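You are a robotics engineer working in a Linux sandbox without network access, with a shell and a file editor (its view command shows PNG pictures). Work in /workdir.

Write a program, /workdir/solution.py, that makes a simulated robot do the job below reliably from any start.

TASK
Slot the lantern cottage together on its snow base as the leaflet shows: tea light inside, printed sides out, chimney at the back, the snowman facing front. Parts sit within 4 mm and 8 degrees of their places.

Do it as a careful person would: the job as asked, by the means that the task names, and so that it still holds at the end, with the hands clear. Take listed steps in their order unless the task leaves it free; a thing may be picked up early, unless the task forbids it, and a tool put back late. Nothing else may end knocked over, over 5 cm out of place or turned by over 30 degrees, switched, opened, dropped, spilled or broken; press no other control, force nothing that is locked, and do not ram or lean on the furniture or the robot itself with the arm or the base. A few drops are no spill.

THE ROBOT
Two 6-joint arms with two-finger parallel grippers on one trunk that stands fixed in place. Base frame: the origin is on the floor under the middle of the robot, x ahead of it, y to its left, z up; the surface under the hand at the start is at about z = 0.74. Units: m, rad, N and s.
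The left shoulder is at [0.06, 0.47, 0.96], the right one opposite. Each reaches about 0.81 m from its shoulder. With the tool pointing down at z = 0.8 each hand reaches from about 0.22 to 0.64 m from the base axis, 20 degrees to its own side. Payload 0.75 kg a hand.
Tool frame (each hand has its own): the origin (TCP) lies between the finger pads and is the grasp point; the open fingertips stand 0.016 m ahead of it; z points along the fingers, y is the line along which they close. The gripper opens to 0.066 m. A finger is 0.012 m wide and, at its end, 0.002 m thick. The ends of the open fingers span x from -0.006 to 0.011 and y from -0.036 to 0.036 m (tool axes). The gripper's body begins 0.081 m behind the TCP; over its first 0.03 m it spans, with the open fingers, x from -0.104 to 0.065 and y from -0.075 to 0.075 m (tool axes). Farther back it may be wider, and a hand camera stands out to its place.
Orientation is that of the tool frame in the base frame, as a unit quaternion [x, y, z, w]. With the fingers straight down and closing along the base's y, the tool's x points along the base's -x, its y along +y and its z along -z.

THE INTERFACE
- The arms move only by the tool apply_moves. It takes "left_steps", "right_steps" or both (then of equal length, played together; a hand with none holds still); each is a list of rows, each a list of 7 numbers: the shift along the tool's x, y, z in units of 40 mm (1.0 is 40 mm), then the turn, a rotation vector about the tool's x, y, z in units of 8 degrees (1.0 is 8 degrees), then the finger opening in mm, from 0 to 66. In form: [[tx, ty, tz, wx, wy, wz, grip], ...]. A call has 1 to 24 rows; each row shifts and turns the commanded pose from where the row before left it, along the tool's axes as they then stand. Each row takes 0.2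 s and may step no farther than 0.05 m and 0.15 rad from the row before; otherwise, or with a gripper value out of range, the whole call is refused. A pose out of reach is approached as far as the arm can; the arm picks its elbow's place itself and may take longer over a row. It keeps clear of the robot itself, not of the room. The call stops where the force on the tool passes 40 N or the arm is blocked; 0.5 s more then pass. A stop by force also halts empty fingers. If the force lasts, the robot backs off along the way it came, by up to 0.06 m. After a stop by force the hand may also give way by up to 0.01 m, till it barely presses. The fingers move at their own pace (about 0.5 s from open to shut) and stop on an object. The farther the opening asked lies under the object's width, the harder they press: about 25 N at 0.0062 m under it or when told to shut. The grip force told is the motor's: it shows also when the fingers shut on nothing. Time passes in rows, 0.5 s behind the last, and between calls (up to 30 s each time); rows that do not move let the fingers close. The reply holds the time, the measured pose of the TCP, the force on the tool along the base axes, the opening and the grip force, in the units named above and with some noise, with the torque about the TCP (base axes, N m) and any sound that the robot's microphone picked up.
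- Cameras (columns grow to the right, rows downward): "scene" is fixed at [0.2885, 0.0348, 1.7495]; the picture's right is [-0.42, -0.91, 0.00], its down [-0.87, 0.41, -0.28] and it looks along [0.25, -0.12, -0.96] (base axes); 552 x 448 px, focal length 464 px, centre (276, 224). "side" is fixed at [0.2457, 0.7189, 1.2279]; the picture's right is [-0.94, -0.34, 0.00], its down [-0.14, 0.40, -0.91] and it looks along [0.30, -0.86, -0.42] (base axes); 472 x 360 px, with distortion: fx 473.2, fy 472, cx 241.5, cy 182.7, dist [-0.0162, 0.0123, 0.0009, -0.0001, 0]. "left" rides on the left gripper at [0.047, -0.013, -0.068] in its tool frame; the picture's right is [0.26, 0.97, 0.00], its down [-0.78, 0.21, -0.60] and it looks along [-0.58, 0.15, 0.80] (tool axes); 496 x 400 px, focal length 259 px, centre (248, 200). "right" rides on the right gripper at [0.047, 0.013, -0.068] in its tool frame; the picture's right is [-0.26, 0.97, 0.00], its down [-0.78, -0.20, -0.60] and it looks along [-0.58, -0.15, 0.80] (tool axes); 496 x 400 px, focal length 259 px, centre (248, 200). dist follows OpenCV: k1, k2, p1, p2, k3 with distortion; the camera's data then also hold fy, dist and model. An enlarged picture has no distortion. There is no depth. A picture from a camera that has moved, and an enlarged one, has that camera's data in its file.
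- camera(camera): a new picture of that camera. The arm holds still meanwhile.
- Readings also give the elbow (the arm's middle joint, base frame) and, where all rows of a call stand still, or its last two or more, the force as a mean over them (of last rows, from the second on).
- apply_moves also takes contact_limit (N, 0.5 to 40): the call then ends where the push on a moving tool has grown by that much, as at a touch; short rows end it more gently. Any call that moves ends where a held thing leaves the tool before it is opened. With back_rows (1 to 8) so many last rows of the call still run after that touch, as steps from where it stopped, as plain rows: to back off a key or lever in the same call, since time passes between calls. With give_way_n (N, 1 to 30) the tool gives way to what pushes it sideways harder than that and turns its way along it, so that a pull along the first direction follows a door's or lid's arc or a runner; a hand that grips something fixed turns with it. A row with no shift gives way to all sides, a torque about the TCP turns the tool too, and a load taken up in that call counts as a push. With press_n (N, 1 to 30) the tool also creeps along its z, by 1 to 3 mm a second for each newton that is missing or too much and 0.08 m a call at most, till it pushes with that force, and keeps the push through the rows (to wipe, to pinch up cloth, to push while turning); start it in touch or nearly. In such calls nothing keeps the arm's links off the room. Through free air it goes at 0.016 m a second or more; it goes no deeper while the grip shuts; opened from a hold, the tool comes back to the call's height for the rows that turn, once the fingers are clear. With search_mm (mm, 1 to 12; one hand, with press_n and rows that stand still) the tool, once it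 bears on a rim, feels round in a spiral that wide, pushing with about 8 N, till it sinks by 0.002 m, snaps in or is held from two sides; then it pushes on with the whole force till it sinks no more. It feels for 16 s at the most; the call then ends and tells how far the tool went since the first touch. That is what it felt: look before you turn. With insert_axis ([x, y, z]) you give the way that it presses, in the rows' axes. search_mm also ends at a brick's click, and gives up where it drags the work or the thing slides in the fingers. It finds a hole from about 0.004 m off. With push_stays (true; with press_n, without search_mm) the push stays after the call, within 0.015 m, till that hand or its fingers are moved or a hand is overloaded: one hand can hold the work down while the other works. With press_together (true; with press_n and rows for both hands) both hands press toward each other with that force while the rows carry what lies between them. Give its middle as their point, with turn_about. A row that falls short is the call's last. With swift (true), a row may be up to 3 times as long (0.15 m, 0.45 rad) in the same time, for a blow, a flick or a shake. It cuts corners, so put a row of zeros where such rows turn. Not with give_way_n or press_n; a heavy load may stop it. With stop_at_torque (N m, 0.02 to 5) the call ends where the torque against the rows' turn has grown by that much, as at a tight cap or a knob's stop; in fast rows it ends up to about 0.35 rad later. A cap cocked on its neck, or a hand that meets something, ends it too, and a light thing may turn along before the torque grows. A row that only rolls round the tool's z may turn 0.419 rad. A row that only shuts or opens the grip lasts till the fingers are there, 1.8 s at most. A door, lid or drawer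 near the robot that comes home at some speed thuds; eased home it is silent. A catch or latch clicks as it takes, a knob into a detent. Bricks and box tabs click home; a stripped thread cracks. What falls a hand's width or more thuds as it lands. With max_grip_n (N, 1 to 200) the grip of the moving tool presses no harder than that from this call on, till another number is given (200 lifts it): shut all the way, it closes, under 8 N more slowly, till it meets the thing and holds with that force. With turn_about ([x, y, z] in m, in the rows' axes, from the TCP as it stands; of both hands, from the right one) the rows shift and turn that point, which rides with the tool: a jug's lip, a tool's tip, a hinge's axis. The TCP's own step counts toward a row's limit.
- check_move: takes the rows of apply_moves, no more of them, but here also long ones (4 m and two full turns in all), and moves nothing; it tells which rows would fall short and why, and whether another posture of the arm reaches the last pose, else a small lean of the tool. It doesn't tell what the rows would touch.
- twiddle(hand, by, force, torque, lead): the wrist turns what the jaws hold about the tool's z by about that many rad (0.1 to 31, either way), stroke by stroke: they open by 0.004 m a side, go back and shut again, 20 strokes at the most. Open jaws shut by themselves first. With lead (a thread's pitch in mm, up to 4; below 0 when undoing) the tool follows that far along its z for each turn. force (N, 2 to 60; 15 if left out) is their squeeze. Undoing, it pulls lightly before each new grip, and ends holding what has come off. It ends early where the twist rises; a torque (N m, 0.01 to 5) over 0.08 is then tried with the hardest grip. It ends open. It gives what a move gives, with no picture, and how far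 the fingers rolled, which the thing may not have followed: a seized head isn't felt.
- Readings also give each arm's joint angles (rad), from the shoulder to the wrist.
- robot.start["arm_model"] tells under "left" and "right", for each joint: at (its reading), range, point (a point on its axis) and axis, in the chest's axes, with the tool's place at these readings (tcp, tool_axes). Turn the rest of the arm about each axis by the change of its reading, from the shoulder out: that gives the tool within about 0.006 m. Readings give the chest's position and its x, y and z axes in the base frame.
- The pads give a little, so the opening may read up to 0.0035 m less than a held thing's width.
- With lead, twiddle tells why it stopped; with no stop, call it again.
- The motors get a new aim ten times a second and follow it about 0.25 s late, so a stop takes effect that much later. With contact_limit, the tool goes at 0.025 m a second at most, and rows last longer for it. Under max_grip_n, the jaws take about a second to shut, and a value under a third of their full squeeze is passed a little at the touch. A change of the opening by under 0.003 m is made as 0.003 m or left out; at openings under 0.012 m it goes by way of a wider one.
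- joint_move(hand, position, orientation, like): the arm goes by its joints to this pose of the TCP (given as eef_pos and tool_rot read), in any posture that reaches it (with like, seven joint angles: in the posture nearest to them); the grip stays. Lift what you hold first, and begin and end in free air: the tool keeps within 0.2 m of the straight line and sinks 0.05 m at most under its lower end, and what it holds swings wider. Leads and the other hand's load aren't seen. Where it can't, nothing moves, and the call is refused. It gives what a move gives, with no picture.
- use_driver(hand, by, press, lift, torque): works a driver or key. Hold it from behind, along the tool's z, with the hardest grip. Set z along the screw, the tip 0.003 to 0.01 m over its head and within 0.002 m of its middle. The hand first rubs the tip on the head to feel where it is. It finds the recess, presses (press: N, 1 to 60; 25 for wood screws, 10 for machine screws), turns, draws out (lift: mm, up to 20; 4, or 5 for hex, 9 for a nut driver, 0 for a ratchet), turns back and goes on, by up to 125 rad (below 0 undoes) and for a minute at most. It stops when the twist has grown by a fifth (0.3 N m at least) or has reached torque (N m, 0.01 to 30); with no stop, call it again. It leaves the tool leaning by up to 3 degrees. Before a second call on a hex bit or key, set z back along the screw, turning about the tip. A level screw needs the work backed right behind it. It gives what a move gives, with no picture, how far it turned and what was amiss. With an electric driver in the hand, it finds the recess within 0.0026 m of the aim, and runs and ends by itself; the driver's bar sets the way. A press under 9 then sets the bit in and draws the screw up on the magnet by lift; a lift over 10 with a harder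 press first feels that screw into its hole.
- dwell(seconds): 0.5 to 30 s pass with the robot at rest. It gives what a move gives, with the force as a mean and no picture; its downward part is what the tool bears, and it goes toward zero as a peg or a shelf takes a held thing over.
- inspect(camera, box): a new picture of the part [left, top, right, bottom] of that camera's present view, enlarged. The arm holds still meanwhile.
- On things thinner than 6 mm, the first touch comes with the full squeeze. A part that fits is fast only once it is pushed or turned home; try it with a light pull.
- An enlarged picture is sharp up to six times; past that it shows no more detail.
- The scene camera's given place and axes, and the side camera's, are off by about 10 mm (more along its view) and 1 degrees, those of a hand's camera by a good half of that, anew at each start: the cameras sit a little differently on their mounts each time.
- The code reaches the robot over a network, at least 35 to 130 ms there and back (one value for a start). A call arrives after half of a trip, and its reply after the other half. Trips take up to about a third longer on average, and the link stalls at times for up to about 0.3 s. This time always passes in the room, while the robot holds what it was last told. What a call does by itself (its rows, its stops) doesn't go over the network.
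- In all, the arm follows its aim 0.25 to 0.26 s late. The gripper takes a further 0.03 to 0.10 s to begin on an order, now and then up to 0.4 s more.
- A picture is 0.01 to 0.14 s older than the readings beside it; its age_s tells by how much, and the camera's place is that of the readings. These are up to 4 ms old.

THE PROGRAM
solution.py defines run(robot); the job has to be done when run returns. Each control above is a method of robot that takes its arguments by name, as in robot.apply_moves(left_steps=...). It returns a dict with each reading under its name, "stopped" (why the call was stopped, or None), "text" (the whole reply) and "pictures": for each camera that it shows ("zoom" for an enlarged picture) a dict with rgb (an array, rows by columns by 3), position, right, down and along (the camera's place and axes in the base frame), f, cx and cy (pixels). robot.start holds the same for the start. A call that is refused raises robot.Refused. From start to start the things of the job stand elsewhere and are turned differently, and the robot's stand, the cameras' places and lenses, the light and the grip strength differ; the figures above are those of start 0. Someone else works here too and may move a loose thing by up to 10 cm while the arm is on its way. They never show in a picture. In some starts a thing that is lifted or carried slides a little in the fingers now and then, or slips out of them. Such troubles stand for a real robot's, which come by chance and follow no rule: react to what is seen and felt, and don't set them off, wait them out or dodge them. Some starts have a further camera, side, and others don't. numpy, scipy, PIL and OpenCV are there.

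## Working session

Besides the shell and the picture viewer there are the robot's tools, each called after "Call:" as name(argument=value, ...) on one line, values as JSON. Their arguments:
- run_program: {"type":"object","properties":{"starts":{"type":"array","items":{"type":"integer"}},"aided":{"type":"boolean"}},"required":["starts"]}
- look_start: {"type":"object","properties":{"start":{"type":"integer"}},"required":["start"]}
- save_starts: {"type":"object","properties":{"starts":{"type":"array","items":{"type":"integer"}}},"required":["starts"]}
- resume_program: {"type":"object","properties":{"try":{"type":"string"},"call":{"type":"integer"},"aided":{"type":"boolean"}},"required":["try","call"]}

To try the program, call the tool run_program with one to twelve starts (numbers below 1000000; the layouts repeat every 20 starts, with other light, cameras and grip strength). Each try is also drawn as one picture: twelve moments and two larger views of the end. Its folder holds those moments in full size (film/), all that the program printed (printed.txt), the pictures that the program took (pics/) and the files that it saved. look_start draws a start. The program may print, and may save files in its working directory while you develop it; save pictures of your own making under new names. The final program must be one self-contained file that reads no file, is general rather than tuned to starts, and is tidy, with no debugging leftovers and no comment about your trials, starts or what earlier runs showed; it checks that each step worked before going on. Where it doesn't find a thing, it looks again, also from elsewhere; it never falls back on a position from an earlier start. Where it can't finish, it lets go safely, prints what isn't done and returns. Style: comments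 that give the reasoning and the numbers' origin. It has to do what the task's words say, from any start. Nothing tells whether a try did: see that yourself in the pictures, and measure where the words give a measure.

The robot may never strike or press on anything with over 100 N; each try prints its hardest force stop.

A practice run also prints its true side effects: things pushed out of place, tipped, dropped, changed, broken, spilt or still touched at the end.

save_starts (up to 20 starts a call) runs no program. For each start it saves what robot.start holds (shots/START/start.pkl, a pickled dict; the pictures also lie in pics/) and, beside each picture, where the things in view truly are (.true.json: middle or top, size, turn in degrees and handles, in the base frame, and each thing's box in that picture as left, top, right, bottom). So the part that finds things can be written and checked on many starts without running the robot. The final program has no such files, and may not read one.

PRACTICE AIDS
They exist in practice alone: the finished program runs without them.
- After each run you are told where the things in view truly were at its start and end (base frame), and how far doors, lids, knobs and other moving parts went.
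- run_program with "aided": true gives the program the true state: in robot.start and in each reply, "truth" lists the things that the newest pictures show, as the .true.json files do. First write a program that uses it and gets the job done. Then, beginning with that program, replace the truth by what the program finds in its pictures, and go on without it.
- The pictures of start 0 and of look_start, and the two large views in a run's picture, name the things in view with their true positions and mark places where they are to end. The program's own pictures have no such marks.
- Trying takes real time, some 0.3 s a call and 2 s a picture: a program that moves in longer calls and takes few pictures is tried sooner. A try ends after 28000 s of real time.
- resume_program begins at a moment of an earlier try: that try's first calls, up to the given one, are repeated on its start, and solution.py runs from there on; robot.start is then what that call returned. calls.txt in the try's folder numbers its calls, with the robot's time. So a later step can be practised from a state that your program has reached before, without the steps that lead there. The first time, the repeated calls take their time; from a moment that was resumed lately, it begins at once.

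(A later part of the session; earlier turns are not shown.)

```bash
cd /workdir; cat dev/p8_skills.py
```

```text
# ---------------------------------------------------------------------------------------------
# Handling the parts.
# ---------------------------------------------------------------------------------------------

MARGIN = 17.0  # kept from everything on the way: the readings' errors and the arm's lag
APPROACH = 45.0  # behind a grip, for the look before it
HOVER = 3.0  # over a slot's mouth for the last look
# After two stalls on a rim the aim is moved about, in steps that the slots' 1 mm chamfers bridge.
OFFSETS = ((0, 0), (0, 0), (0, 1.3), (0, -1.3), (1, 0), (-1, 0), (0, 2.6), (0, -2.6))
FRONT, SIDE = (0, 30, -30, 60, -60, 90, -90), (100, 90, 75, 55, 30)  # a camera's turns toward its arm's side


class Hands:
    """What either hand can do. A step that doesn't work raises Trouble."""

    def __init__(self, scene):
        self.scene, self.rig = scene, scene.rig

    def held(self, arm):
        return [part for part in self.scene.parts.values() if part.parent is arm.hand]

    def route(self, arm, joints, goal, hull, tree, margin):
        """A way that rises as far as the things on it demand, swings over and comes down to the goal, or None."""
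        reckoner = self.rig.reckoner
        here = reckoner.hand_at(arm, joints)

        def clear(posture):
            pose = reckoner.hand_at(arm, posture)
            return (headroom(pose, hull) > margin + 5 and room(tree, pose, hull, margin + 1) > margin
                    and not arm.barred(pose))

        rises = range(0, 260, 15)
        starts = {up: reckoner.joints_for(arm, shift(z=up) @ here, joints) for up in rises}
        ends = {up: arm.posture(shift(z=up) @ goal) for up in rises}
        starts, ends = ({up: posture for up, posture in own.items() if posture is not None and clear(posture)}
                        for own in (starts, ends))
        shares = np.linspace(0, 1, 33)[1:-1][np.argsort(np.arange(1, 32) % 4 > 0, kind="stable")]  # coarse ones first
        for up, down in sorted(itertools.product(starts, ends), key=lambda pair: sum(pair) + 0.2 * max(pair)):
            if all(clear(starts[up] + (ends[down] - starts[up]) * share) for share in shares):
                path = arm.line(shift(z=up) @ here, start=joints) if up else [joints]
                path += arm.swing(path[-1], ends[down])[1:]
                return path + (arm.line(goal, start=path[-1])[1:] if down else [])
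        return None

    def travel(self, arm, goal):
        """Brings a hand to a pose, with the gripper and its load clear of everything."""
        held = self.held(arm)
        tree, hull = self.scene.obstacles(held), self.scene.hull(arm, max(arm.opening, arm.grip), held)
        for margin in (MARGIN, 0.6 * MARGIN):
            path = self.route(arm, arm.joints, goal, hull, tree, margin)
            if path:
                return arm.follow(path)
        raise Trouble(f"there is no clear way for the {arm.side} arm")

    def park(self, arm):
        """Out to its own side, where it hides nothing and the other arm has room."""
        spot = inverse(self.rig.reckoner.board) @ pointing_down(300, arm.link.shoulder[1] * 0.95, BOARD_Z + 230, 0)
        if np.linalg.norm(gap_between(arm.hand.pose, spot)[:3]) > 40:
            self.travel(arm, spot)

    def make_way(self, arm, goal):
        """Parks the other arm if this one is to work near it."""
        other = self.rig.arms[1 - arm.index]
        if (other.hand.pose[1, 3] - goal[1, 3]) * np.sign(other.link.shoulder[1]) < 270:
            self.park(other)

    def vantage(self, arm, point, height, tilt, yaws):
        """A pose from which the camera sees a point clear of the fingers, 15 degrees off the tool's axis."""
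        for above, yaw in itertools.product((height, height - 30, height - 60), yaws):
            pose = shift(*point) @ turn(Z_AXIS, yaw) @ turn(Y_AXIS, -tilt) @ pointing_down(0, 0, above, 0)
            pose = pose @ shift(0.28 * (above + 68) - 47)  # the camera sits at 47 and -68 mm in the tool's frame
            if arm.posture(pose) is not None:
                return pose
        return None

    def view(self, point, height, arms, tilt=0, yaws=FRONT):
        """Brings the nearer camera over a point of the board. Returns its arm, or None if out of reach."""
        world = apply(self.rig.reckoner.board, point)
        for arm in arms or sorted(self.rig.arms, key=lambda arm: np.linalg.norm(arm.link.shoulder - world)):
            pose = self.vantage(arm, point, height, tilt, np.multiply(yaws, -np.sign(arm.link.shoulder[1])))
            if pose is not None:
                self.make_way(arm, pose)
                arm.grip = 0 if self.held(arm) else 66
                self.travel(arm, pose)
                return arm
        return None

    def find(self, part):
        """Looks for a part, first where it was last known to be, also from the side, and then ever farther off."""
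        small = part.radius < 15
        last = np.minimum(apply(part.pose, part.middle), (np.inf, np.inf, 45))  # it may have been lost in mid-air
        grid = [np.array([x, y, 0.0]) for x in (-150, -20, 90) for y in np.linspace(-300, 300, 5 if small else 3)]
        grid.sort(key=lambda spot: np.linalg.norm(spot - last))
        near = [(last, 240, 0, FRONT), (last, 200, 24, SIDE), (last, 200, 24, FRONT)]
        first = part.searches % 3  # if it has to be sought again, then from another side
        views = near[first:] + near[:first] + [(spot, 250, *way) for way in ((0, FRONT), (15, SIDE)) for spot in grid]
        part.known, part.searches, aimed = False, part.searches + 1, False
        while views:
            spot, height, tilt, yaws = views.pop(0)
            arm = self.view(spot, height, None, tilt, yaws)
            if arm is None:
                continue
            picture = self.scene.look(arm, (), spot, 2.3 if small else 1)
            if self.scene.search(picture, arm, part):
                if aimed or picture.inside(picture.project(apply(part.pose, part.corners)), -5).all():
                    return
                views.insert(0, (apply(part.pose, part.middle), 240, 0, FRONT))  # the border cuts it off: aim at it
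                part.known, aimed = False, True
        raise Hopeless(f"the {part.name} is nowhere to be seen")

    def choose(self, arm, part, targets, lift):
        """The grip and the target that the arm reaches with the most room around the gripper, or None."""
        tree, wrist = self.scene.obstacles([part]), arm.wrist.shape.points()
        hulls = self.scene.hull(arm, part.opening), self.scene.hull(arm, part.release)

        def rating(pose, hull, rise, least):
            """Room in mm, less a toll for a twisted or leaning wrist. None if the hand can't be there."""
            fingers = min(room(tree, pose, hull, 12), 12 if headroom(pose, hull) > 0 else -1)
            body = min(room(tree, pose, wrist), headroom(pose, wrist))
            if fingers < least or body < 7:
                return None
            postures = [arm.posture(way) for way in (pose, shift(z=rise) @ pose, pose @ shift(z=-APPROACH * least))]
            if any(joints is None for joints in postures):
                return None
            roll, forearm = postures[0][5], postures[0][3]
            strain = 0.01 * (abs(roll) + abs(roll - arm.joints[5])) + 0.04 * abs(forearm) + 25 * (1 + pose[2, 2])
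            return fingers + min(body, 15) + 0.2 * body - strain

        if part.parent is not None:  # it is in a hand already
            grip = inverse(part.pose)
            ratings = [rating(target @ grip, hulls[1], lift, 0) for target in targets]
            options = [(value, k) for k, value in enumerate(ratings) if value is not None and part.parent is arm.hand]
            return (grip, targets[max(options)[1]]) if options else None
        options = []
        for grip in part.grips:
            first = rating(part.world() @ grip, hulls[0], 60, 1) if (part.world() @ grip)[2, 2] < -0.75 else None
            if first is not None:
                for target in targets:
                    last = rating(target @ grip, hulls[1], lift, 0) if (target @ grip)[2, 2] < 0.1 else None
                    if last is not None:
                        failures = sum(grip is vain for vain in part.vain)
                        options.append((first + last - 30 * failures, len(options), grip, target))
        for _, _, grip, target in sorted(options, reverse=True)[:8]:
            load = np.r_[self.scene.hull(arm, part.width), apply(inverse(grip), part.shape.points())]
            if self.route(arm, arm.posture(part.world() @ grip), shift(z=lift) @ target @ grip, load, tree, MARGIN):
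                return grip, target
        return None

    def grasp(self, arm, part, grip):
        """Comes over a part, looks how it stands by now, and shuts the fingers on it."""
        self.make_way(arm, part.world())
        arm.grip = part.opening
        part.vain.append(grip)
        self.travel(arm, part.world() @ grip @ shift(z=-APPROACH))
        spread = part.spread + (part.freedom(1.5, 2) if part.loose else 0)
        if self.scene.sight(self.scene.look(arm, [part]), arm, part, spread) != "seen":
            raise Lost(f"the {part.name} isn't where it was")
        part.vain.pop()
        goal = part.world() @ grip
        arm.follow(arm.line(goal, 10))
        miss = gap_between(arm.hand.pose, goal)
        if np.abs(miss[:2]).max() > 1.8 or abs(miss[2]) > 2.5:
            arm.settle(np.zeros(3), goal[:3, 3], 1.4, 3)
        arm.set_grip(0)
        part.attach(arm.hand)
        # The pads square it up and centre it; it keeps what they leave free.
        part.pose = part.gripped = to_pose(to_six(part.pose @ grip) * [1, 0, 1, 0, 1, 0]) @ inverse(grip)
        part.placed = False

    def draw_out(self, arm, part):
        """Lifts a part that has just been gripped. False if it sticks, and then the hand is down again.

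        A plate that is drawn askew can wedge in its slot and take the board along. That load drags
        the hand off its way by 11 mm or more, against 7 mm at most in free air.
        """
        start = arm.hand.pose
        path = arm.line(shift(z=30) @ start, 8)
        arm.strive(path)
        if part.loose or np.linalg.norm(gap_between(shift(z=30) @ start, arm.hand.pose)[:3]) < 9:
            arm.learn_sag(path)
            return True
        arm.strive(arm.line(shift(z=RACK_DEPTH + HOVER) @ start, 4))
        if self.lower(arm, np.zeros(3), start[2, 3], TAB / 2):
            return False
        part.knocked = True  # it has come down on the rim, so it was out after all
        arm.strive(arm.line(shift(z=30) @ start, 8))
        return True

    def take(self, arm, part, grip):
        """Lifts a part out of its rack or off the board, and sees how it sits in the fingers."""
        if part.parent is None:
            self.grasp(arm, part, grip)
            stood = part.world()
            if not self.draw_out(arm, part):
                self.let_go(arm, part)
                self.rig.reckoner.doubt_board(3, 0.5)
                part.pose = stood
                part.vain.append(grip)
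                raise Trouble(f"the {part.name} sticks in its slot")
        self.check_hold(arm, part, fresh=True)

    def recover(self, part, lost):
        """After a trouble: backs the hands off whatever they were at, and sees whether the part is still held."""
        for arm in self.rig.arms:
            if arm.hand.pose[2, 3] < 140 and arm.posture(shift(z=50) @ arm.hand.pose) is not None:
                arm.relax()
                self.back_off(arm)
            if part.parent is arm.hand:
                try:
                    self.check_hold(arm, part, fresh=True)
                    lost = False
                except Lost:
                    arm.set_grip(66)
                    part.attach(None)
                    lost = True
        part.known = part.known and not lost

    def check_hold(self, arm, part, point=None, fresh=False):
        """Measures the held part, with a close look at a point if one is given.

        It may slide and turn between the pads; across them it stays as first seen.
        """
        carry, pads = adjoint(inverse(part.pose)), shift(z=FINGERTIP / 2)
        sigmas = [1.5, 0.3, 2, 0.4, 1.5, 0.5] if fresh else [1.5, 0.15, 2, 0.2, 2 + 2 * part.knocked, 0.2]
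        slips = [np.eye(4), shift(*arm.hand.pose[2, :3] * -6)]
        slips += [pads @ turn(Y_AXIS, angle) @ inverse(pads) for angle in (5, -5) if part.knocked]
        picture = self.scene.look(arm, [part], point, 1 if point is None else part.zoom)
        found, expected = self.scene.measure(picture, arm, part, [slip @ part.pose for slip in slips],
                                             carry @ np.diag(np.square(sigmas)) @ carry.T)
        part.knocked = False
        if not part.loose:  # it can slide down, but a rise is the fit's error beyond the 1.5 mm of the grip's own
            rise = apply(inverse(part.gripped) @ part.pose, part.lead)[2] - part.lead[2]
            part.pose = part.pose @ shift(z=min(1.5 - rise, 0))
        # The opening tells of a wide part; a plate is no thicker than the pads give.
        if not (abs(arm.opening - part.width + 1.5) < 3.5 if part.width > 6 else found > min(0.35 * expected, 14)):
            raise Lost(f"the {part.name} isn't in the hand")

    def let_go(self, arm, part):
        """Opens the fingers, first easing the push on a part that bears on something, and backs off."""
        if not part.drop:
            arm.relax()
        arm.set_grip(part.release)
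        part.attach(None)
        self.back_off(arm)

    def back_off(self, arm):
        arm.follow(arm.line(shift(z=50) @ arm.hand.pose, 14))

    def lower(self, arm, point, floor, reach):
        """Sinks the hand until a point of it is at the floor or stalls. True if within reach of the floor."""
        def left():
            return apply(arm.hand.pose, point)[2] - floor

        owed = 0.0  # commanded but not gone, which presses with about 1.5 N a mm
        while left() > 1 and owed < (3 if left() < reach else 6):
            before = left()
            step = min(before + 1.5, 9 if owed < 3 else 3)
            arm.sink(point, step)
            owed = max(owed + step - (before - left()), 0)
        return left() < reach

    def ease_in(self, arm, point, gate, floor):
        """Sinks a point of the hand through a gate with hardly a push. False if it stalls on the rim."""
        def depth():
            return gate - apply(arm.hand.pose, point)[2]

        arm.dip(point, 3.2 - depth())
        for short_of in (-0.8, -0.8, 2.6):  # the shoulder may stick at first; on the rim it gets one push only
            if depth() < short_of:
                arm.dip(point, 2.2)
        if 1.7 < depth() < gate - floor - 1.5:  # a chamfer lets it go 1.3 mm in vain
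            arm.sink(point, gate - floor - depth())
        return depth() > 2.6

    def feel_depth(self, arm, part, beside):
        """Touches down beside a slot, to feel how deep the held plate sits in the fingers."""
        point = apply(part.pose, part.lead)
        arm.settle(point, beside + (HOVER + 3) * Z_AXIS, 1.5, 2)
        self.lower(arm, point, beside[2] - TAB, 0)
        felt = shift(z=beside[2] - apply(arm.hand.pose, point)[2]) @ part.world()
        part.pose = part.gripped = inverse(arm.hand.pose) @ felt

    def seat(self, arm, part, place, gates):
        """Lowers the held part through the gates until it sits at the place, and lets go."""
        def above(height):
            return shift(z=height) @ place.world() @ inverse(part.pose)

        def check_support():
            if isinstance(place.parent, Part) and not self.scene.check(arm, place.parent, covered=True):
                raise Trouble(f"the {place.parent.name} has left its place")

        def lift(height):
            rise = height + HOVER + 4 - apply(part.world(), part.lead)[2]
            if part.drop:
                arm.dip(apply(part.pose, part.lead), -rise - 2)
            else:
                arm.strive(arm.line(shift(z=rise) @ arm.hand.pose, 4))

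        self.make_way(arm, place.world())
        wall = "wall" in part.name
        entry = max(gates[0], GABLE[1][1] * wall)  # a wall must first pass the gables
        self.travel(arm, above(entry + 13))
        self.check_hold(arm, part)
        check_support()
        path = arm.line(above(entry + HOVER + 3), 6)
        if entry > gates[0]:
            path += arm.line(above(gates[0] + HOVER + 3), 8, path[-1])[1:]
        arm.follow(path)
        for gate, stop in zip(gates, [gate + HOVER + 3 for gate in gates[1:]] + [part.drop]):
            for attempt, offset in enumerate(OFFSETS):
                for _ in range(3):  # the hand turns with the part if that has turned in the fingers
                    mouth = apply(place.world(), part.lead + gate * Z_AXIS)
                    # The look takes in the part's near corner, too.
                    self.check_hold(arm, part, mouth + (arm.camera.world()[:3, 3] - mouth) * [0.3, 0.3, 0])
                    if abs(to_six(inverse(place.world()) @ part.world())[3]) < 2.5:
                        break
                    arm.follow(arm.line(above(gate + HOVER + 3), 4))
                point, way = apply(part.pose, part.lead), gate - stop
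                arm.settle(point, apply(place.world(), part.lead + (*offset, gate + HOVER)), 0.6 if part.drop else 0.8)
                # A plate that stalls on the rim may read as 4 mm deep, so it has to get 6 mm in.
                if (self.ease_in(arm, point, mouth[2], mouth[2] - way) if part.drop
                        else self.lower(arm, point, mouth[2] - way, max(min(way - 6, way / 2), 2.5))):
                    break
                part.knocked = True
                lift(mouth[2])
                if attempt % 3 == 0 and gate <= RACK_DEPTH and not part.loose:  # a wall keeps between the gables
                    self.feel_depth(arm, part, apply(place.world(), part.lead + (5 if wall else -5, 0, gate)))
                    lift(mouth[2])
                check_support()
            else:
                raise Trouble(f"the {part.name} doesn't go in")
        self.stand(arm, part, place.world())

    def stand(self, arm, part, target):
        """Lets go of a part that sits at the target; a plate that isn't as it should lean is tipped so first."""
        target = target @ turn(Y_AXIS, -part.slant)
        if not part.loose and abs(to_six(inverse(target) @ part.world())[4]) > 1.2:
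            lifted = shift(z=part.world()[2, 3] - target[2, 3] + 0.5)
            arm.strive(arm.line(lifted @ target @ inverse(part.pose), 3))
        self.let_go(arm, part)
        part.pose, part.spread = target, np.diag(np.square(SLOTTED))

    def set_down(self, arm, part, target):
        """Puts the held part down on a free place of the board."""
        self.make_way(arm, target)
        self.travel(arm, shift(z=20) @ target @ inverse(part.pose))
        self.check_hold(arm, part)
        arm.follow(arm.line(shift(z=5) @ target @ inverse(part.pose), 6))
        self.lower(arm, np.zeros(3), arm.hand.pose[2, 3] - headroom(part.world(), part.corners), 3)
        self.let_go(arm, part)
        part.known = False  # it is to be seen afresh how it came to rest

    def rack_grip(self, arm, move):
        """Where this hand holds the board while it slides: at one of the racks, clear of the parts."""
        options, hull = [], self.scene.hull(arm, 30)
        everything = self.scene.obstacles([self.scene.board])
        for name, (x, y, width) in RACKS.items():
            if y * arm.link.shoulder[1] < 0:
                continue
            part = self.scene.parts[name]
            others = everything if part.placed else self.scene.obstacles([self.scene.board, part])
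            for yaw, lean in itertools.product((90, -90), (0, 12, 24)):
                tips = shift(x, y + np.sign(y) * width / 4 * (lean > 0), 4) @ turn(X_AXIS, -lean * np.sign(y))
                grip = tips @ pointing_down(0, 0, FINGERTIP, yaw)
                postures = [arm.posture(place @ grip @ shift(z=-back))
                            for place in (np.eye(4), move) for back in (0, 90)]
                if all(joints is not None for joints in postures):
                    space = min(room(others, grip, hull), room(everything, grip, arm.wrist.shape.points()), 18)
                    # Racks far apart steer best, and near the board's middle line they twist it least.
                    liking = abs(y) / 40 - abs(x + 20) / 50 - lean / 8 - abs(postures[0][5]) / 100
                    if space > 4:
                        options.append((space + liking, len(options), grip))
        if not options:
            raise Trouble(f"the {arm.side} hand reaches no rack to slide the board by")
        return max(options)[2]

    def slide(self, goal):
        """Slides the board to a pose in the base frame, with a rack in each hand."""
        reckoner, arms = self.rig.reckoner, self.rig.arms
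        if any(self.held(arm) for arm in arms):
            raise Trouble("a hand isn't free to slide the board")
        grips = {arm: self.rack_grip(arm, inverse(reckoner.board) @ goal) for arm in arms}
        for arm in sorted(arms, key=lambda arm: abs(arm.hand.pose[1, 3])):  # the one over the middle first
            arm.grip = 32
            self.travel(arm, grips[arm] @ shift(z=-75))
            self.scene.look(arm)
        self.rig.together({arm: arm.line(grips[arm] @ shift(z=-12), 14) for arm in arms})
        self.rig.together({arm: arm.line(grips[arm], 4) for arm in arms})
        self.rig.set_grips(0)
        holds = {arm: arm.hand.pose.copy() for arm in arms}

        def moved():
            """How the board has moved, as the fingertips tell."""
            (a, b), (c, d) = ([apply(pose, [0, 0, FINGERTIP - 5]) for pose in poses]
                              for poses in (holds.values(), [arm.hand.pose for arm in arms]))
            rot = turn(Z_AXIS, wrap(heading(d - c) - heading(b - a)))
            return shift(*((c + d) / 2 - apply(rot, (a + b) / 2))[:2]) @ rot

        # The soft joints trail their aims under the board's drag, so each leg leads by what the last lacked.
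        whole = gap_between(np.eye(4), inverse(reckoner.board) @ goal) * [1, 1, 0, 0, 0, 1]
        legs = int(np.linalg.norm(whole[:2]) / 80) + 1
        leads = {arm: arm.sag.copy() for arm in arms}
        paths = {arm: [arm.joints] for arm in arms}
        try:
            for leg in range(legs + 2):
                shares = np.linspace(min(leg / legs, 1), min((leg + 1) / legs, 1), 8 if leg < legs else 4)[1:]
                rows = {}
                for arm in arms:
                    path = paths[arm] = paths[arm][-1:]
                    for share in shares:
                        path.append(reckoner.joints_for(arm, to_pose(whole * share) @ holds[arm], path[-1]))
                        if path[-1] is None:
                            raise Trouble(f"the {arm.side} arm can't follow the board")
                    lag = arm.lag()
                    rows[arm] = arm.rows_to([arm.link.forward(joints + lag + (leads[arm] - lag) * min(k / 3, 1))[0]
                                             for k, joints in enumerate(path) if k])
                self.rig.play(rows)
                for arm in arms:
                    leads[arm] = arm.sag + np.clip(leads[arm] - arm.sag + 0.6 * (paths[arm][-1] - arm.joints), -6, 6)
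                if leg >= legs - 1 and np.abs(to_six(moved()) - whole).max() < 6:
                    break
        finally:
            self.rig.play({arm: arm.rows_to([arm.link.forward(arm.joints + arm.sag)[0]] * 2) for arm in arms})
            reckoner.board = reckoner.board @ moved()
            reckoner.doubt_board(4, 0.7)
            self.rig.set_grips(32)
            self.rig.together({arm: arm.line(arm.hand.pose @ shift(z=-85), 16) for arm in arms})
        for arm in arms:
            self.scene.look(arm)
```

```bash
cd /workdir; grep -n "grasp c.*snowman" runs/039_start1023/trace.txt; n=$(grep -n "grasp c.*snowman" runs/039_start1023/trace.txt | head -1 | cut -d: -f1); sed -n "$((n-8)),$((n+45))p" runs/039_start1023/trace.txt | cut -c1-220
```

```text
321:grasp c335 t641 snowman lean 15
331:grasp c340 t655 snowman lean 15
336:grasp c341 t667 snowman lean 15
340:grasp c341 t667 snowman lean 0
344:grasp c341 t667 snowman lean 15
348:grasp c341 t667 snowman lean 15
352:grasp c341 t667 snowman lean 0
356:grasp c341 t667 snowman lean 15
360:grasp c341 t667 snowman lean 15
365:grasp c341 t667 snowman lean 0
369:grasp c341 t667 snowman lean 15
373:grasp c341 t667 snowman lean 15
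377:grasp c341 t667 snowman lean 0
381:grasp c341 t667 snowman lean 15
385:grasp c341 t667 snowman lean 15
389:grasp c341 t667 snowman lean 0
393:grasp c341 t667 snowman lean 15
398:grasp c341 t667 snowman lean 15
402:grasp c341 t667 snowman lean 0
406:grasp c341 t667 snowman lean 15
410:grasp c341 t667 snowman lean 15
414:grasp c341 t667 snowman lean 0
418:grasp c341 t667 snowman lean 15
422:grasp c341 t667 snowman lean 15
426:grasp c341 t667 snowman lean 0
  settle c327 True [ 1.   0.3 -1.4] [2.  1.2 1. ] [-0.1  2.7  1.6] [-0.8  0.6  0.2]
  sink c328 9.0 -> [ 16.4 -89.3  30.5] F [-3.7 -4.1  1.9]
  sink c329 9.0 -> [ 16.5 -88.9  21.5] F [-4.3 -2.5  1.6]
  sink c330 8.3 -> [ 17.2 -88.2  15.4] F [-8.9 -4.6  6.7]
let_go c331 t637 err [-1.   1.3 -2.3 -0.2 -1.2  0.6]
  set_grip c333 r 15 -> 14.4
  #97 c335 r z1.0 ok 0.92/286 dh [-0.2 -0.2  0.   0.   0.   0. ] | short fir top 0.82/27 [-0.1  0.4 -0.3 -0.9  0.   0. ]
  sits c335 short fir top True [ 0.4  0.5  0.1 -0.2 -0.1  0.1]
grasp c335 t641 snowman lean 15
  travel c336 r to [ -90.  -295.8   98.4] err [ 0.8  2.2  1.5  0.5 -0.4 -0.3] t648
  #98 c337 r z1.0 ok 1.00/174 dh [ 0.4 -1.2  0.4  0.1 -0.   0. ] | snowman 0.77/17 [-0.  -0.2  0.   0.  -0.  -0. ]
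*** STOPPED stopped in row 1 (right hand): the force on the tool passed its limit at 40 N (the readings are from after the stop); the commanded pose is now the measured one
*** set_grip TROUBLE the move was stopped: stopped in row 1 (right hand): the force on the tool passed its limit at 40 N (the readings are from after the stop); the commanded pose is now the measured one
*** PRINT snowman: the move was stopped: stopped in row 1 (right hand): the force on the tool passed its limit at 40 N (the readings are from after the stop); the commanded pose is now the measured one
recover c339 t652 snowman lost=False
*** STOPPED stopped in row 1 (right hand): the force on the tool passed its limit at 40 N (the readings are from after the stop); the commanded pose is now the measured one
*** recover TROUBLE the move was stopped: stopped in row 1 (right hand): the force on the tool passed its limit at 40 N (the readings are from after the stop); the commanded pose is now the measured one
*** PRINT the move was stopped: stopped in row 1 (right hand): the force on the tool passed its limit at 40 N (the readings are from after the stop); the commanded pose is now the measured one
grasp c340 t655 snowman lean 15
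*** STOPPED stopped in row 1 (right hand): the force on the tool passed its limit at 40 N (the readings are from after the stop); the commanded pose is now the measured one
*** travel TROUBLE the move was stopped: stopped in row 1 (right hand): the force on the tool passed its limit at 40 N (the readings are from after the stop); the commanded pose is now the measured one
*** PRINT snowman: the move was stopped: stopped in row 1 (right hand): the force on the tool passed its limit at 40 N (the readings are from after the stop); the commanded pose is now the measured one
recover c341 t667 snowman lost=False
grasp c341 t667 snowman lean 15
*** travel TROUBLE there is no clear way for the right arm
*** PRINT snowman: there is no clear way for the right arm
recover c341 t667 snowman lost=False
grasp c341 t667 snowman lean 0
*** travel TROUBLE there is no clear way for the right arm
*** PRINT snowman: there is no clear way for the right arm
recover c341 t667 snowman lost=False
grasp c341 t667 snowman lean 15
*** travel TROUBLE there is no clear way for the right arm
*** PRINT snowman: there is no clear way for the right arm
recover c341 t667 snowman lost=False
grasp c341 t667 snowman lean 15
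*** travel TROUBLE there is no clear way for the right arm
*** PRINT snowman: there is no clear way for the right arm
recover c341 t667 snowman lost=False
grasp c341 t667 snowman lean 0
*** travel TROUBLE there is no clear way for the right arm
*** PRINT snowman: there is no clear way for the right arm
recover c341 t667 snowman lost=False
grasp c341 t667 snowman lean 15
*** travel TROUBLE there is no clear way for the right arm
*** PRINT snowman: there is no clear way for the right arm
recover c341 t667 snowman lost=False
grasp c341 t667 snowman lean 15
*** travel TROUBLE there is no clear way for the right arm
*** PRINT snowman: there is no clear way for the right arm
recover c341 t667 snowman lost=False
*** PRINT the snowman doesn't get to its place
grasp c341 t667 snowman lean 0
*** travel TROUBLE there is no clear way for the right arm
```

```bash
cd /workdir; cat dev/p6_arm.py
```

```text
# ---------------------------------------------------------------------------------------------
# Where the hands truly are. The readings are off by some millimetres and degrees, smoothly with
# the posture, so a Kalman filter learns an error for each joint along with the board's pose.
# ---------------------------------------------------------------------------------------------

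def adjoint(pose):
    """Carries a small shift and turn from a pose's own axes into those it is given in."""
    rot, out = pose[:3, :3], np.zeros((6, 6))
    out[:3, :3] = out[3:, 3:] = rot
    out[:3, 3:] = np.cross(pose[:3, 3], rot.T).T * DEG
    return out


class Reckoner:
    """The state: the board's pose, then for each arm six joint errors and the tool's offset."""

    def __init__(self, board):
        self.board = board
        self.errors, self.offsets = [np.zeros(6), np.zeros(6)], [np.eye(4), np.eye(4)]
        self.seen_at = [None, None]
        # In mm and degrees: the fixed cameras are off by about 10 mm and 1 degree, the fingertips by 2 to 6 degrees.
        self.cov = np.diag(np.square([15, 15, 8, 0.4, 0.4, 2] + [1, 1, 1.5, 2, 2, 2, 2, 2, 2, 1, 1, 1] * 2))

    def hand_at(self, arm, joints):
        """The hand's pose on the board when the joints read so."""
        return inverse(self.board) @ arm.link.forward(joints + self.errors[arm.index])[0] @ self.offsets[arm.index]

    def joints_for(self, arm, pose, near):
        """What the joints must read for the hand to have this pose on the board, or None."""
        errors = self.errors[arm.index]
        joints = arm.link.solve(self.board @ pose @ inverse(self.offsets[arm.index]), near + errors)
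        return None if joints is None else joints - errors

    def expect(self, arm):
        """How the hand's pose depends on the state, the state's spread here, and the pose's spread."""
        first, last = 6 + 12 * arm.index, self.seen_at[arm.index]
        cov = self.cov.copy()
        if last is not None:  # the errors change by about a hundredth of the joints' travel
            drift = min(0.008 * np.linalg.norm(arm.joints - last), 0.5) * np.array([0.3, 0.5, 0.7, 1, 1, 1])
            cov[first:first + 6, first:first + 6] += np.diag(drift ** 2)
        tool, slopes = arm.link.forward(arm.joints)
        rows = np.zeros((6, len(cov)))
        rows[:, :6] = -adjoint(inverse(arm.hand.pose))
        rows[:, first:first + 6] = np.kron(np.eye(2), tool[:3, :3].T) @ slopes
        rows[:, first + 6:first + 12] = np.eye(6)
        return rows, cov, rows @ cov @ rows.T + np.diag(np.square([0.4, 0.4, 0.4, 0.1, 0.1, 0.1]))

    def learn(self, arm, expectation, change, spread):
        """Takes over what a fit found: a change of the hand's pose, and the spread that is left."""
        rows, cov, before = expectation
        gain = cov @ rows.T @ np.linalg.inv(before)
        step = (gain @ change).reshape(-1, 6)
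        self.cov = cov - gain @ (before - spread) @ gain.T
        self.board = self.board @ to_pose(step[0])
        for k in (0, 1):
            self.errors[k] = self.errors[k] + step[1 + 2 * k]
            self.offsets[k] = self.offsets[k] @ to_pose(step[2 + 2 * k])
        self.seen_at[arm.index] = arm.joints.copy()

    def doubt_board(self, mm, degrees):
        """The board may have moved by about this much."""
        self.cov[:6, :6] += np.diag(np.square([mm, mm, 0, 0, 0, degrees]))


# ---------------------------------------------------------------------------------------------
# Moving. Friction lets each joint rest anywhere in a band around its aim, so the aim is set
# ahead by half that band in the direction in which the joint is to go.
# ---------------------------------------------------------------------------------------------

FRICTION = np.array([0.16, 0.75, 0.25, 0.12, 0.15, 0.2])  # half the band, degrees, from the readings
STRETCH = 592.0  # shoulder to wrist: 606 mm with a straight elbow, less a margin for the errors
WRIST = (0.0, 0.0, -200.0)  # where the last three axes meet, in the tool's frame
TRUNK_FRONT, TRUNK_TOP = 175.0, 990.0  # base frame: what check_move allows, and 15 mm more
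WALL_SIDE = 578.0  # the room's wall is 600 mm to the right of where the base is found; less a margin


class Trouble(Exception):
    """Something didn't work; the step may be tried afresh."""


class Lost(Trouble):
    """A part isn't where it was believed to be."""


class Hopeless(Exception):
    """Trying again would be of no use."""


def read_pose(readings, side):
    rot = Rotation.from_quat(readings[side + "_tool_rot"]).as_matrix()
    return frame(rot, 1000 * np.array(readings[side + "_eef_pos"]))


def camera_pose(data):
    return squared_up(frame(np.c_[data["right"], data["down"], data["along"]], 1000 * np.array(data["position"])))


def eased(gap, pace):
    """Shares of a way, one for each row of at most pace (mm) and 7.8 degrees.

    They start and end slowly, so that the joints don't overshoot.
    """
    least = max(np.linalg.norm(gap[:3]) / pace, np.linalg.norm(gap[3:]) / 7.8)
    middles = np.arange(max(2, np.ceil(min(1.6 * least, least + 3)))) + 0.5
    speeds = np.minimum(np.minimum(middles, middles[::-1]), 3)
    return np.r_[0, np.cumsum(speeds)] / speeds.sum()


class Arm:
    """One arm. Its hand's pose is on the board; its aim and its reading are in the base frame."""

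    def __init__(self, rig, side):
        start = rig.robot.start
        self.rig, self.side, self.index = rig, side, ("left", "right").index(side)
        chest = squared_up(frame(np.array(start["chest axes"]).T, 1000 * np.array(start["chest position"])))
        self.link = Linkage(start["arm_model"][side], chest)
        self.aim = read_pose(start, side)  # the commanded pose, from which the next row starts
        self.sag = np.array([0, -0.5, 0, 0, 0, 0])  # the middle of the friction band; it is learnt
        self.ways = None  # in which direction each joint goes along the latest path
        self.grip = 66.0
        self.hand = Node(name=side + " hand")
        self.camera = Node(inverse(self.aim) @ camera_pose(start["pictures"][side]), self.hand)
        self.tips = [Node(parent=self.hand, shape=finger_shape(s, FINGER[:2]), sharp=False) for s in (1, -1)]
        self.roots, self.screens = ([Node(parent=tip, shape=finger_shape(s, sections), sharp=False)
                                     for s, tip in zip((1, -1), self.tips)] for sections in (FINGER[1:], SCREEN))
        self.wrist = Node(parent=self.hand, shape=wrist_shape(), sharp=False)
        self.update(start)

    def update(self, readings):
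        self.reading = read_pose(readings, self.side)
        # The joints are told to 0.1 degrees; the tool's pose, told to 0.1 mm, refines them.
        coarse = np.array(readings[self.side + "_joint angles"])[self.link.used] / DEG
        tool, slopes = self.link.forward(coarse)
        weights = np.array([0.4, 0.4, 0.4, 0.5, 0.5, 0.5])
        self.joints = coarse + np.linalg.lstsq(np.r_[slopes * weights[:, None], np.eye(6)], np.r_[
            gap_between(tool, self.reading) * weights, np.zeros(6)], rcond=None)[0]
        self.opening = 1000 * readings[self.side + "_opening"]
        for sign, tip in zip((1, -1), self.tips):
            tip.pose = shift(y=sign * self.opening / 2)
        self.hand.pose = self.rig.reckoner.hand_at(self, self.joints)

    def barred(self, pose):
        """The wrist would meet the room's wall, or the trunk, where the robot stops short without a word."""
        x, y, z = apply(self.rig.reckoner.board @ pose, np.r_[self.wrist.shape.points(), [WRIST]]).T
        return ((x < TRUNK_FRONT) & (z < TRUNK_TOP) | (y < self.rig.home[1, 3] - WALL_SIDE)).any()

    def posture(self, pose):
        """The joints for a pose on the board with the elbow up and the wrist unflipped, or None."""
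        world = self.rig.reckoner.board @ pose
        reach = apply(world, WRIST) - self.link.shoulder
        if not 200 < np.linalg.norm(reach) < STRETCH or self.barred(pose):
            return None
        guess = np.array([heading(reach) * self.link.axes[0, 2], 25, 75, 0, 80, 0])
        guess[5] = min(range(-150, 151, 60), key=lambda roll: np.linalg.norm(
            gap_between(self.link.forward(np.r_[guess[:5], roll])[0], world)[3:]))
        joints = self.rig.reckoner.joints_for(self, pose, guess)
        if joints is None:
            return None
        joints[5] = wrap(joints[5])
        low, high = self.link.limits.T
        return joints if joints[4] > 20 and (joints > low + 5).all() and (joints < high - 5).all() else None

    def line(self, goal, pace=20, start=None):
        """The joints along a straight way to a pose on the board."""
        path = [self.joints if start is None else start]
        begin = self.rig.reckoner.hand_at(self, path[0])
        gap = gap_between(begin, goal)
        for share in eased(gap, pace)[1:]:
            path.append(self.rig.reckoner.joints_for(self, moved_by(begin, gap * share), path[-1]))
            if path[-1] is None:
                raise Trouble(f"the {self.side} arm can't reach")
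        return path

    def swing(self, start, end):
        """The joints along an even way between two postures, well within the 50 mm that a row may go."""
        poses = [self.link.forward(start + (end - start) * s)[0] for s in np.linspace(0, 1, 9)]
        longest = np.max([np.abs(gap_between(a, b)) for a, b in zip(poses, poses[1:])], 0)
        return [start + (end - start) * s for s in eased(8 * longest, 38)]

    def aims_along(self, path):
        """The poses to command for a path. The first only takes up the friction."""
        ways = np.diff(path, axis=0)
        self.ways = np.sign(ways) * (np.abs(ways).sum(0) > 0.03)
        leads = self.sag + FRICTION * np.r_[self.ways[:1], self.ways]
        return [self.link.forward(joints + lead)[0] for joints, lead in zip(path, leads)]

    def rows_to(self, aims):
        """The rows that lead the commanded pose through the aims."""
        rows = []
        for aim in aims:
            gap = gap_between(self.aim, aim)
            parts = int(max(np.linalg.norm(gap[:3]) / 48, np.linalg.norm(gap[3:]) / 8.3)) + 1
            for _ in range(parts):
                after = moved_by(self.aim, gap / parts)
                rows.append([*(to_six(inverse(self.aim) @ after) / [40, 40, 40, 8, 8, 8]).tolist(), self.grip])
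                self.aim = after
        return rows

    def lag(self):
        """How far each joint trails its aim."""
        aimed = self.link.solve(self.aim, self.joints)
        return self.sag if aimed is None else aimed - self.joints

    def learn_sag(self, path):
        """After a path through free air, the joints' lag tells where their friction bands lie."""
        lag, ways = self.lag(), self.ways[-1]
        moved = (self.joints - path[max(len(path) - 6, 0)]) * ways > 0.15
        self.sag = np.where(moved, 0.4 * self.sag + 0.6 * (lag - FRICTION * ways), self.sag)
        self.sag = np.clip(self.sag, lag - FRICTION, lag + FRICTION)

    def follow(self, path):
        self.rig.together({self: path})

    def strive(self, path):
        """Follows a path on which something may hold the hand back."""
        self.rig.play({self: self.rows_to(self.aims_along(path))})

    def aim_at(self, postures):
        """Commands these joint angles as they are, a row for each."""
        self.rig.play({self: self.rows_to([self.link.forward(joints)[0] for joints in postures])})

        self.grip = float(opening)
        self.rig.play({self: self.rows_to([self.aim] * 2)})

    def nudged(self, joints, point, place):
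        """The joints that bring a point of the hand to a place nearby, with three joints alone.

        Joints that stay put add no friction errors. Shoulder, elbow and forearm follow small
        steps best; where the forearm has too short a lever, the arm's first joint stands in.
        """
        joints = joints.copy()
        for _ in range(2):
            spots = [apply(self.rig.reckoner.hand_at(self, joints + step), point)
                     for step in np.r_[np.zeros((1, 6)), 0.1 * np.eye(6)]]
            slopes = (np.array(spots[1:]) - spots[0]).T / 0.1
            used = [1, 2, 3] if np.linalg.svd(slopes[:, 1:4])[1][-1] > 1.8 else [0, 1, 2]  # mm a degree
            joints[used] += np.linalg.solve(slopes[:, used], place - spots[0])
        return joints

    def settle(self, point, place, slack, tries=6):
        """Brings a point of the hand down to a place, within about slack sideways.

        Friction makes like strokes miss alike, so the stroke is repeated and trimmed by the mean miss.
        The joints take a run-up each time, or a small trim would be lost in their friction.
        """
        rest, target = self.nudged(self.joints, point, place), np.array(place, float)
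        run_up = self.nudged(rest, point, target + 7 * Z_AXIS) - rest
        run_up = np.copysign(np.maximum(np.abs(run_up), [0, 0, 0.3, 0.7, 0, 0]), run_up)
        lead = FRICTION * np.sign(run_up) * (np.abs(run_up) > 0.01)
        target[2] += 1.5  # the soft joints let it sag, and it mustn't touch yet
        for stroke in range(tries):
            end = self.nudged(rest, point, target) + self.sag
            self.aim_at([end + offset for offset in (run_up + lead, run_up + lead, 0.4 * run_up - lead, -lead)])
            miss = place - apply(self.hand.pose, point)
            if np.abs(miss[:2]).max() < slack + 0.1 * stroke and abs(miss[2]) < 1.8:
                return True
            target += np.clip(miss, -3.5, 3.5) * max(1 / (stroke + 1), 0.45)
            target[2] = max(target[2], place[2] - 3.5)  # if it stays higher still, it bears on something
        return False

    def sink(self, point, depth):
        """Carries on downward from the commanded pose, so that the joints keep their lag."""
        spot, lag = apply(self.hand.pose, point), self.lag()
        self.aim_at([self.nudged(self.joints, point, spot - share * depth * Z_AXIS) + lag
                     for share in np.linspace(0, 1, int(depth / 3.1) + 2)[1:]])

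    def dip(self, point, depth):
        """Goes down, or up, by the shoulder alone. The other joints stay put, so a point keeps its line."""
        step, lag = np.eye(6)[1], self.lag().copy()
        rate = (apply(self.rig.reckoner.hand_at(self, self.joints + step), point) - apply(self.hand.pose, point))[2]
        way = np.sign(-depth / rate)
        lag[1] = self.sag[1] + way * max(way * (lag[1] - self.sag[1]), FRICTION[1])
        self.aim_at([self.joints + lag - share * depth / rate * step
                     for share in np.linspace(0, 1, int(abs(depth) / 2.5) + 2)[1:]])

    def relax(self):
        """Takes the push off whatever the hand holds or touches."""
        self.aim_at([self.joints + self.sag] * 2)


class Rig:
    """The robot's calls, with the arms' state kept up to date."""

    def __init__(self, robot, board):
        self.robot, self.reckoner = robot, Reckoner(board)
        self.home = board  # where the board lay at first
        self.arms = self.left, self.right = Arm(self, "left"), Arm(self, "right")

    def together(self, paths):
        """Moves each arm along its path of joint angles through free air, and checks that it arrived."""
        self.play({arm: arm.rows_to(arm.aims_along(path)) for arm, path in paths.items()})
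        for arm, path in paths.items():
            if np.linalg.norm((arm.link.forward(path[-1])[0] - arm.reading)[:3, 3]) > 16:  # sag explains 10 mm
                raise Trouble(f"the {arm.side} hand didn't get there")
            arm.learn_sag(path)

    def set_grips(self, opening):
        for arm in self.arms:
            arm.grip = float(opening)
        self.play({arm: arm.rows_to([arm.aim] * 3) for arm in self.arms})

    def play(self, rows):
        """Sends each arm's rows; the one with fewer holds still at its end."""
        longest = max(len(own) for own in rows.values())
        steps = {arm.side + "_steps": own + [[0.0] * 6 + [arm.grip]] * (longest - len(own))
                 for arm, own in rows.items()}
        calls = -(-longest // 24)  # a call takes 24 rows at most
        for chunk in np.array_split(np.arange(longest), calls):
            try:
                reply = self.robot.apply_moves(**{key: own[chunk[0]:chunk[-1] + 1] for key, own in steps.items()})
            except self.robot.Refused as refusal:
                stopped = f"refused: {refusal}"
            else:
                stopped = reply["stopped"]
                for arm in self.arms:
                    arm.update(reply)
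            if stopped:
                for arm in rows:
                    arm.aim = arm.reading
                raise Trouble(f"the move was stopped: {stopped}")
```

```bash
cd /workdir; cat dev/p9_job.py
```

```text
# ---------------------------------------------------------------------------------------------
# The job. Neither arm reaches both its racks and the far slots with the tool upright, so the
# board is slid toward the arm at work, and back to its place at the end.
# ---------------------------------------------------------------------------------------------

LOOSE = {"roof": (-110, 230, 0), "tea light": (-110, 170, 0), "chimney": (-135, -80, 0)}  # where to look first


class Job:
    """The stages of the job. Each goes by what the scene shows, so any of them can be taken up again."""

    def __init__(self, robot):
        self.rig = Rig(robot, shift(z=BOARD_Z))
        self.scene = Scene(self.rig)
        self.hands, self.parts = Hands(self.scene), self.scene.parts
        self.house, self.garden = list(self.parts.values())[:7], list(self.parts.values())[7:]
        self.surveyed = False

    def locate_board(self):
        """Finds the board roughly; if the first pictures don't show it, in new ones with the arms elsewhere."""
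        board = find_board(self.rig.robot.start["pictures"].values())
        for aside in (230, 400):
            if board is None:
                self.rig.together({arm: arm.swing(arm.joints, arm.posture(pointing_down(
                    360, aside * np.sign(arm.link.shoulder[1]), 310, 0))) for arm in self.rig.arms})
                board = find_board([self.rig.robot.camera(camera=name)["pictures"][name]
                                    for name in self.rig.robot.start["pictures"]])
        if board is None:
            raise Trouble("the board is nowhere to be seen")
        self.rig.reckoner.board = self.rig.home = board
        for arm in self.rig.arms:
            arm.hand.pose = self.rig.reckoner.hand_at(arm, arm.joints)

    def survey(self):
        """Calibrates both cameras, and finds the board's exact place and the loose parts."""
        self.locate_board()
        for name, spot in LOOSE.items():
            self.parts[name].pose = shift(*spot)
        for arm, spot, names in ((self.rig.left, (-125, 200, 0), ("roof", "tea light")),
                                 (self.rig.right, (-135, -90, 0), ("chimney",))):
            for height in (250, 200):
                self.hands.view(spot, height, [arm])
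                if self.scene.calibrate(arm):
                    break
            else:
                raise Trouble(f"the {arm.side} fingers aren't seen")
            picture = self.scene.look(arm)
            if "chimney" in names:
                picture = self.scene.snap(arm, spot, 2.3)
            for name in names:
                self.scene.search(picture, arm, self.parts[name])
        self.rig.home, self.surveyed = self.rig.reckoner.board, True

    def persist(self, done, attempt, part, tries=6):
        """Makes attempts at a part until done says so; after a trouble the hands back off and look."""
        for _ in range(tries):
            if done():
                return
            try:
                attempt()
            except Trouble as trouble:
                print(f"{part.name}: {trouble}")
                self.hands.recover(part, isinstance(trouble, Lost))
        if not done():
            raise Trouble(f"the {part.name} doesn't get to its place")

    def free_places(self, part):
        """Sets of poses in which a part can be put down at the board's front left, the nearest first."""
        tree, lean = self.scene.obstacles([part]), part.world()[2, 2]
        # Upright parts stay so, unless they are held from the side, where the gripper would meet the board.
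        # An upturned chimney is let go tipped over so far that it falls on its side.
        sideways = part.parent is not None and part.parent.pose[2, 2] > -0.75
        tip = 90 if sideways or abs(lean) <= 0.7 else 0 if lean > 0 else 110
        rest = part.grounded(turn(Y_AXIS, tip))
        spots = itertools.product((-120, -105, -90), range(-110, 291, 20))
        for x, y in sorted(spots, key=lambda spot: np.linalg.norm(spot - part.world()[:2, 3])):
            poses = [shift(x, y) @ turn(Z_AXIS, yaw) @ rest @ turn(Z_AXIS, roll)
                     for yaw in range(0, 360, 90) for roll in range(0, 360, 90 if tip else 360)]
            yield [pose for pose in poses if on_board(apply(pose, part.corners), -8).all()
                   and room(tree, pose, part.shape.points()) > 16]

    def put_aside(self, part):
        """Puts a part down on a free place of the board, with the nearer hand that can."""
        world = apply(self.rig.reckoner.board, part.world()[:3, 3])
        arms = sorted(self.rig.arms, key=lambda arm: np.linalg.norm(arm.link.shoulder - world))
        for poses in filter(None, self.free_places(part)):
            for arm in arms:
                plan = self.hands.choose(arm, part, poses, 40)
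                if plan:
                    self.hands.take(arm, part, plan[0])
                    self.hands.set_down(arm, part, plan[1])
                    part.awkward = False
                    return
        if part.parent is None:  # with the board where it was, both hands reach more of it
            self.return_board()
        raise Lost(f"no hand can put the {part.name} on the board")

    def gather(self, part, lower_than=np.inf):
        """Sees that a part is found, and that a loose one rides along on the board and isn't on its head."""
        def done():
            bottom = apply(part.pose, part.corners)[:, 2].min()
            handy = -4 < bottom < lower_than and part.pose[2, 2] > -0.7 and not part.awkward
            return part.known and part.parent is None and (handy or part.placed or not part.loose)

        self.persist(done, lambda: self.put_aside(part) if part.known else self.hands.find(part), part)

    def bring_board(self, arm):
        """Slides the board as little as will let the arm carry the parts that it has yet to put in."""
        # The roof and the chimney may have to come off again. The height is that of the tool with the tallest load.
        own, height = ((self.house, 190), (self.garden, 240))[arm.index]
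        parts = [part for part in own if not part.placed or part in self.house[5:]]
        spots = np.array([pose[:3, 3] for part in parts for pose in (part.pose, part.footing() @ part.goals[0])])
        reach = np.sqrt(STRETCH ** 2 - (BOARD_Z + height - WRIST[2] - arm.link.shoulder[2]) ** 2) - 8

        def excess(board):
            return np.linalg.norm((apply(board, spots) - arm.link.shoulder)[:, :2], axis=1).max() - reach

        def cost(board):
            cramped = TRUNK_FRONT + 95 - apply(board, spots)[:, 0].min()  # the wrist needs that much room
            return 50 * max(excess(board), 0) + 3 * max(cramped, 0) + np.linalg.norm((board - home)[:2, 3])

        home = self.rig.home
        if parts and excess(self.rig.reckoner.board) > 4:
            # The leaflet stands just behind the board, which may overhang the table's front by a fifth.
            pulls = [pull for pull in range(20, 116, 5) if pull == 20 or home[0, 3] - pull >= 395]
            places = [shift(-pull, aside) @ home for pull in pulls for aside in range(-240, 251, 5)]
            self.hands.slide(min(places, key=cost))

    def empty_hands(self):
        """A held plate goes back into its rack; a loose part, or a plate that won't go in, onto the board."""
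        for arm in self.rig.arms:
            for part in self.hands.held(arm):
                def empty():
                    return part.parent is None

                try:
                    if not part.loose:
                        self.persist(empty, lambda: self.hands.seat(arm, part, Node(part.rack), [RACK_DEPTH]), part, 2)
                except Trouble as trouble:
                    print(trouble)
                self.persist(empty, lambda: self.put_aside(part), part, 2)

    def install(self, arm, part):
        """Puts a part in its place and sees that it sits, unless what it is to stand on isn't there."""
        def done():
            return part.placed or isinstance(part.support, Part) and not part.support.placed

        def attempt():
            if part.parent is None and (part.awkward or not part.known):
                self.gather(part)
                return self.bring_board(arm)
            leaning = not part.loose and part.parent is None and np.abs(part.error()[:3] / [6, 6, 2]).max() < 1
            targets = [part.support.world() @ goal for goal in part.goals]
            plan = self.hands.choose(arm, part, targets, 0 if leaning else part.gates[0] + 25)
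            if plan is None:
                self.empty_hands()
                part.awkward = part.loose
                raise Lost(f"the {arm.side} arm can't bring the {part.name} to its place")
            if leaning:
                self.hands.grasp(arm, part, plan[0])
                self.hands.stand(arm, part, plan[1])
            else:
                place = Node(plan[1])
                place.attach(part.support)
                self.hands.take(arm, part, plan[0])
                self.hands.seat(arm, part, place, part.gates)
            self.scene.check(arm, part, self.house[1:3] * ("wall" in part.name))

        self.persist(done, attempt, part, 8)
        self.empty_hands()

    def review(self, parts, arms=None):
        """Looks at the house from the side, which shows how its plates lean. True if these parts sit well."""
        middle = (RING_X, 0, 45)
        doubted = {part: "unclear" for part in parts if part.placed}
        # From square to the side, both gables' edges show against the snow. A doubt gets a second view.
        for height, tilt in ((190, 24), (160, 32)):
            arm = self.hands.view(middle, height, arms, tilt, SIDE) if doubted else None
            if arm is None:
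                continue
            whole, close = self.scene.look(arm), self.scene.snap(arm, middle, 2.4)
            for part in list(doubted):  # the close picture cuts off the chimney and the garden
                doubted[part] = self.scene.sight(close if part in self.house[:-1] else whole, arm, part,
                                                 SLOTTED if "gable" in part.name else LOOSE_FIT)
                if part.sits() and doubted[part] != "gone":
                    del doubted[part]
        for part, verdict in doubted.items():
            part.known = verdict != "gone"
            part.placed = part.known and part.sits()
        return all(part.placed for part in parts)

    def build_house(self):
        """Tea light, gables, walls, roof and chimney. The roof goes on only once the plates stand well."""
        arm, (light, *gables), walls, (roof, chimney) = self.rig.left, self.house[:3], self.house[3:5], self.house[5:]

        def set_gables(slant):
            for gable in gables:
                gable.slant = slant
                gable.placed = gable.placed and gable.sits()
                self.install(arm, gable)

        for part in self.house:
            self.gather(part)
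        self.bring_board(arm)
        for part in (chimney, roof):  # they come off again if they or what is under them are amiss
            if not all(under.placed for under in self.house[:self.house.index(part) + 1]):
                part.placed = False
                self.gather(part, 30)
        self.install(arm, light)
        for _ in range(3):
            if roof.placed:
                break
            for wall in walls:
                if not wall.placed:
                    set_gables(SLANT)  # upright, they would leave it only 1 mm at each end
                    self.install(arm, wall)
            set_gables(0.0)
            if self.review(gables + walls, [arm]):
                self.install(arm, roof)
        self.install(arm, chimney)
        self.review(gables + [roof, chimney], [arm])

    def build_garden(self):
        """The firs' feet and tops, the snowman and the fence; then a look whether the house still stands."""
        self.bring_board(self.rig.right)
        for part in self.garden:
            self.install(self.rig.right, part)
        self.review(self.house[1:3] + self.house[5:] + self.garden, [self.rig.right])

    def return_board(self):
        """Slides the board back, to a little short of where it lay, so that it can't run into the leaflet's stand."""
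        place = shift(-15) @ self.rig.home
        if np.linalg.norm((place - self.rig.reckoner.board)[:2, 3]) > 20:
            self.hands.slide(place)

    def advance(self):
        """Does the first stage that is still open. True once the finished cottage has passed a last look."""
        self.empty_hands()
        if not self.surveyed:
            self.survey()
        elif not all(part.placed for part in self.house):
            self.build_house()
        elif not all(part.placed for part in self.garden):
            self.build_garden()
        else:
            self.return_board()
            return self.review(self.house[5:] + self.garden)
        return False

    def build(self):
        """Goes through the stages; after a trouble the open one is begun afresh, three times at most."""
        troubles = 0
        for _ in range(14):  # four stages, if nothing has to be done again
            try:
                if self.advance():
                    return
            except Trouble as trouble:
                troubles += 1
                if troubles > 3:
                    raise
                print(trouble)

    def wind_up(self):
        """Leaves nothing in the hands, the board where it was, and the arms clear."""
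        steps = [self.empty_hands, self.return_board] if self.surveyed else []
        for step in steps + [lambda arm=arm: self.hands.park(arm) for arm in self.rig.arms]:
            try:
                step()
            except Exception as error:  # the later steps are still worth doing
                print(f"While winding up: {error}")


def run(robot):
    job = Job(robot)
    try:
        job.build()
    except Exception as error:  # whatever it is, the hands are to let go safely
        print(f"Giving up: {error}")
    job.wind_up()
    missing = [name for name, part in job.parts.items() if not part.placed]
    print(f"Not in place: {', '.join(missing)}." if missing else "The cottage is built.")
```

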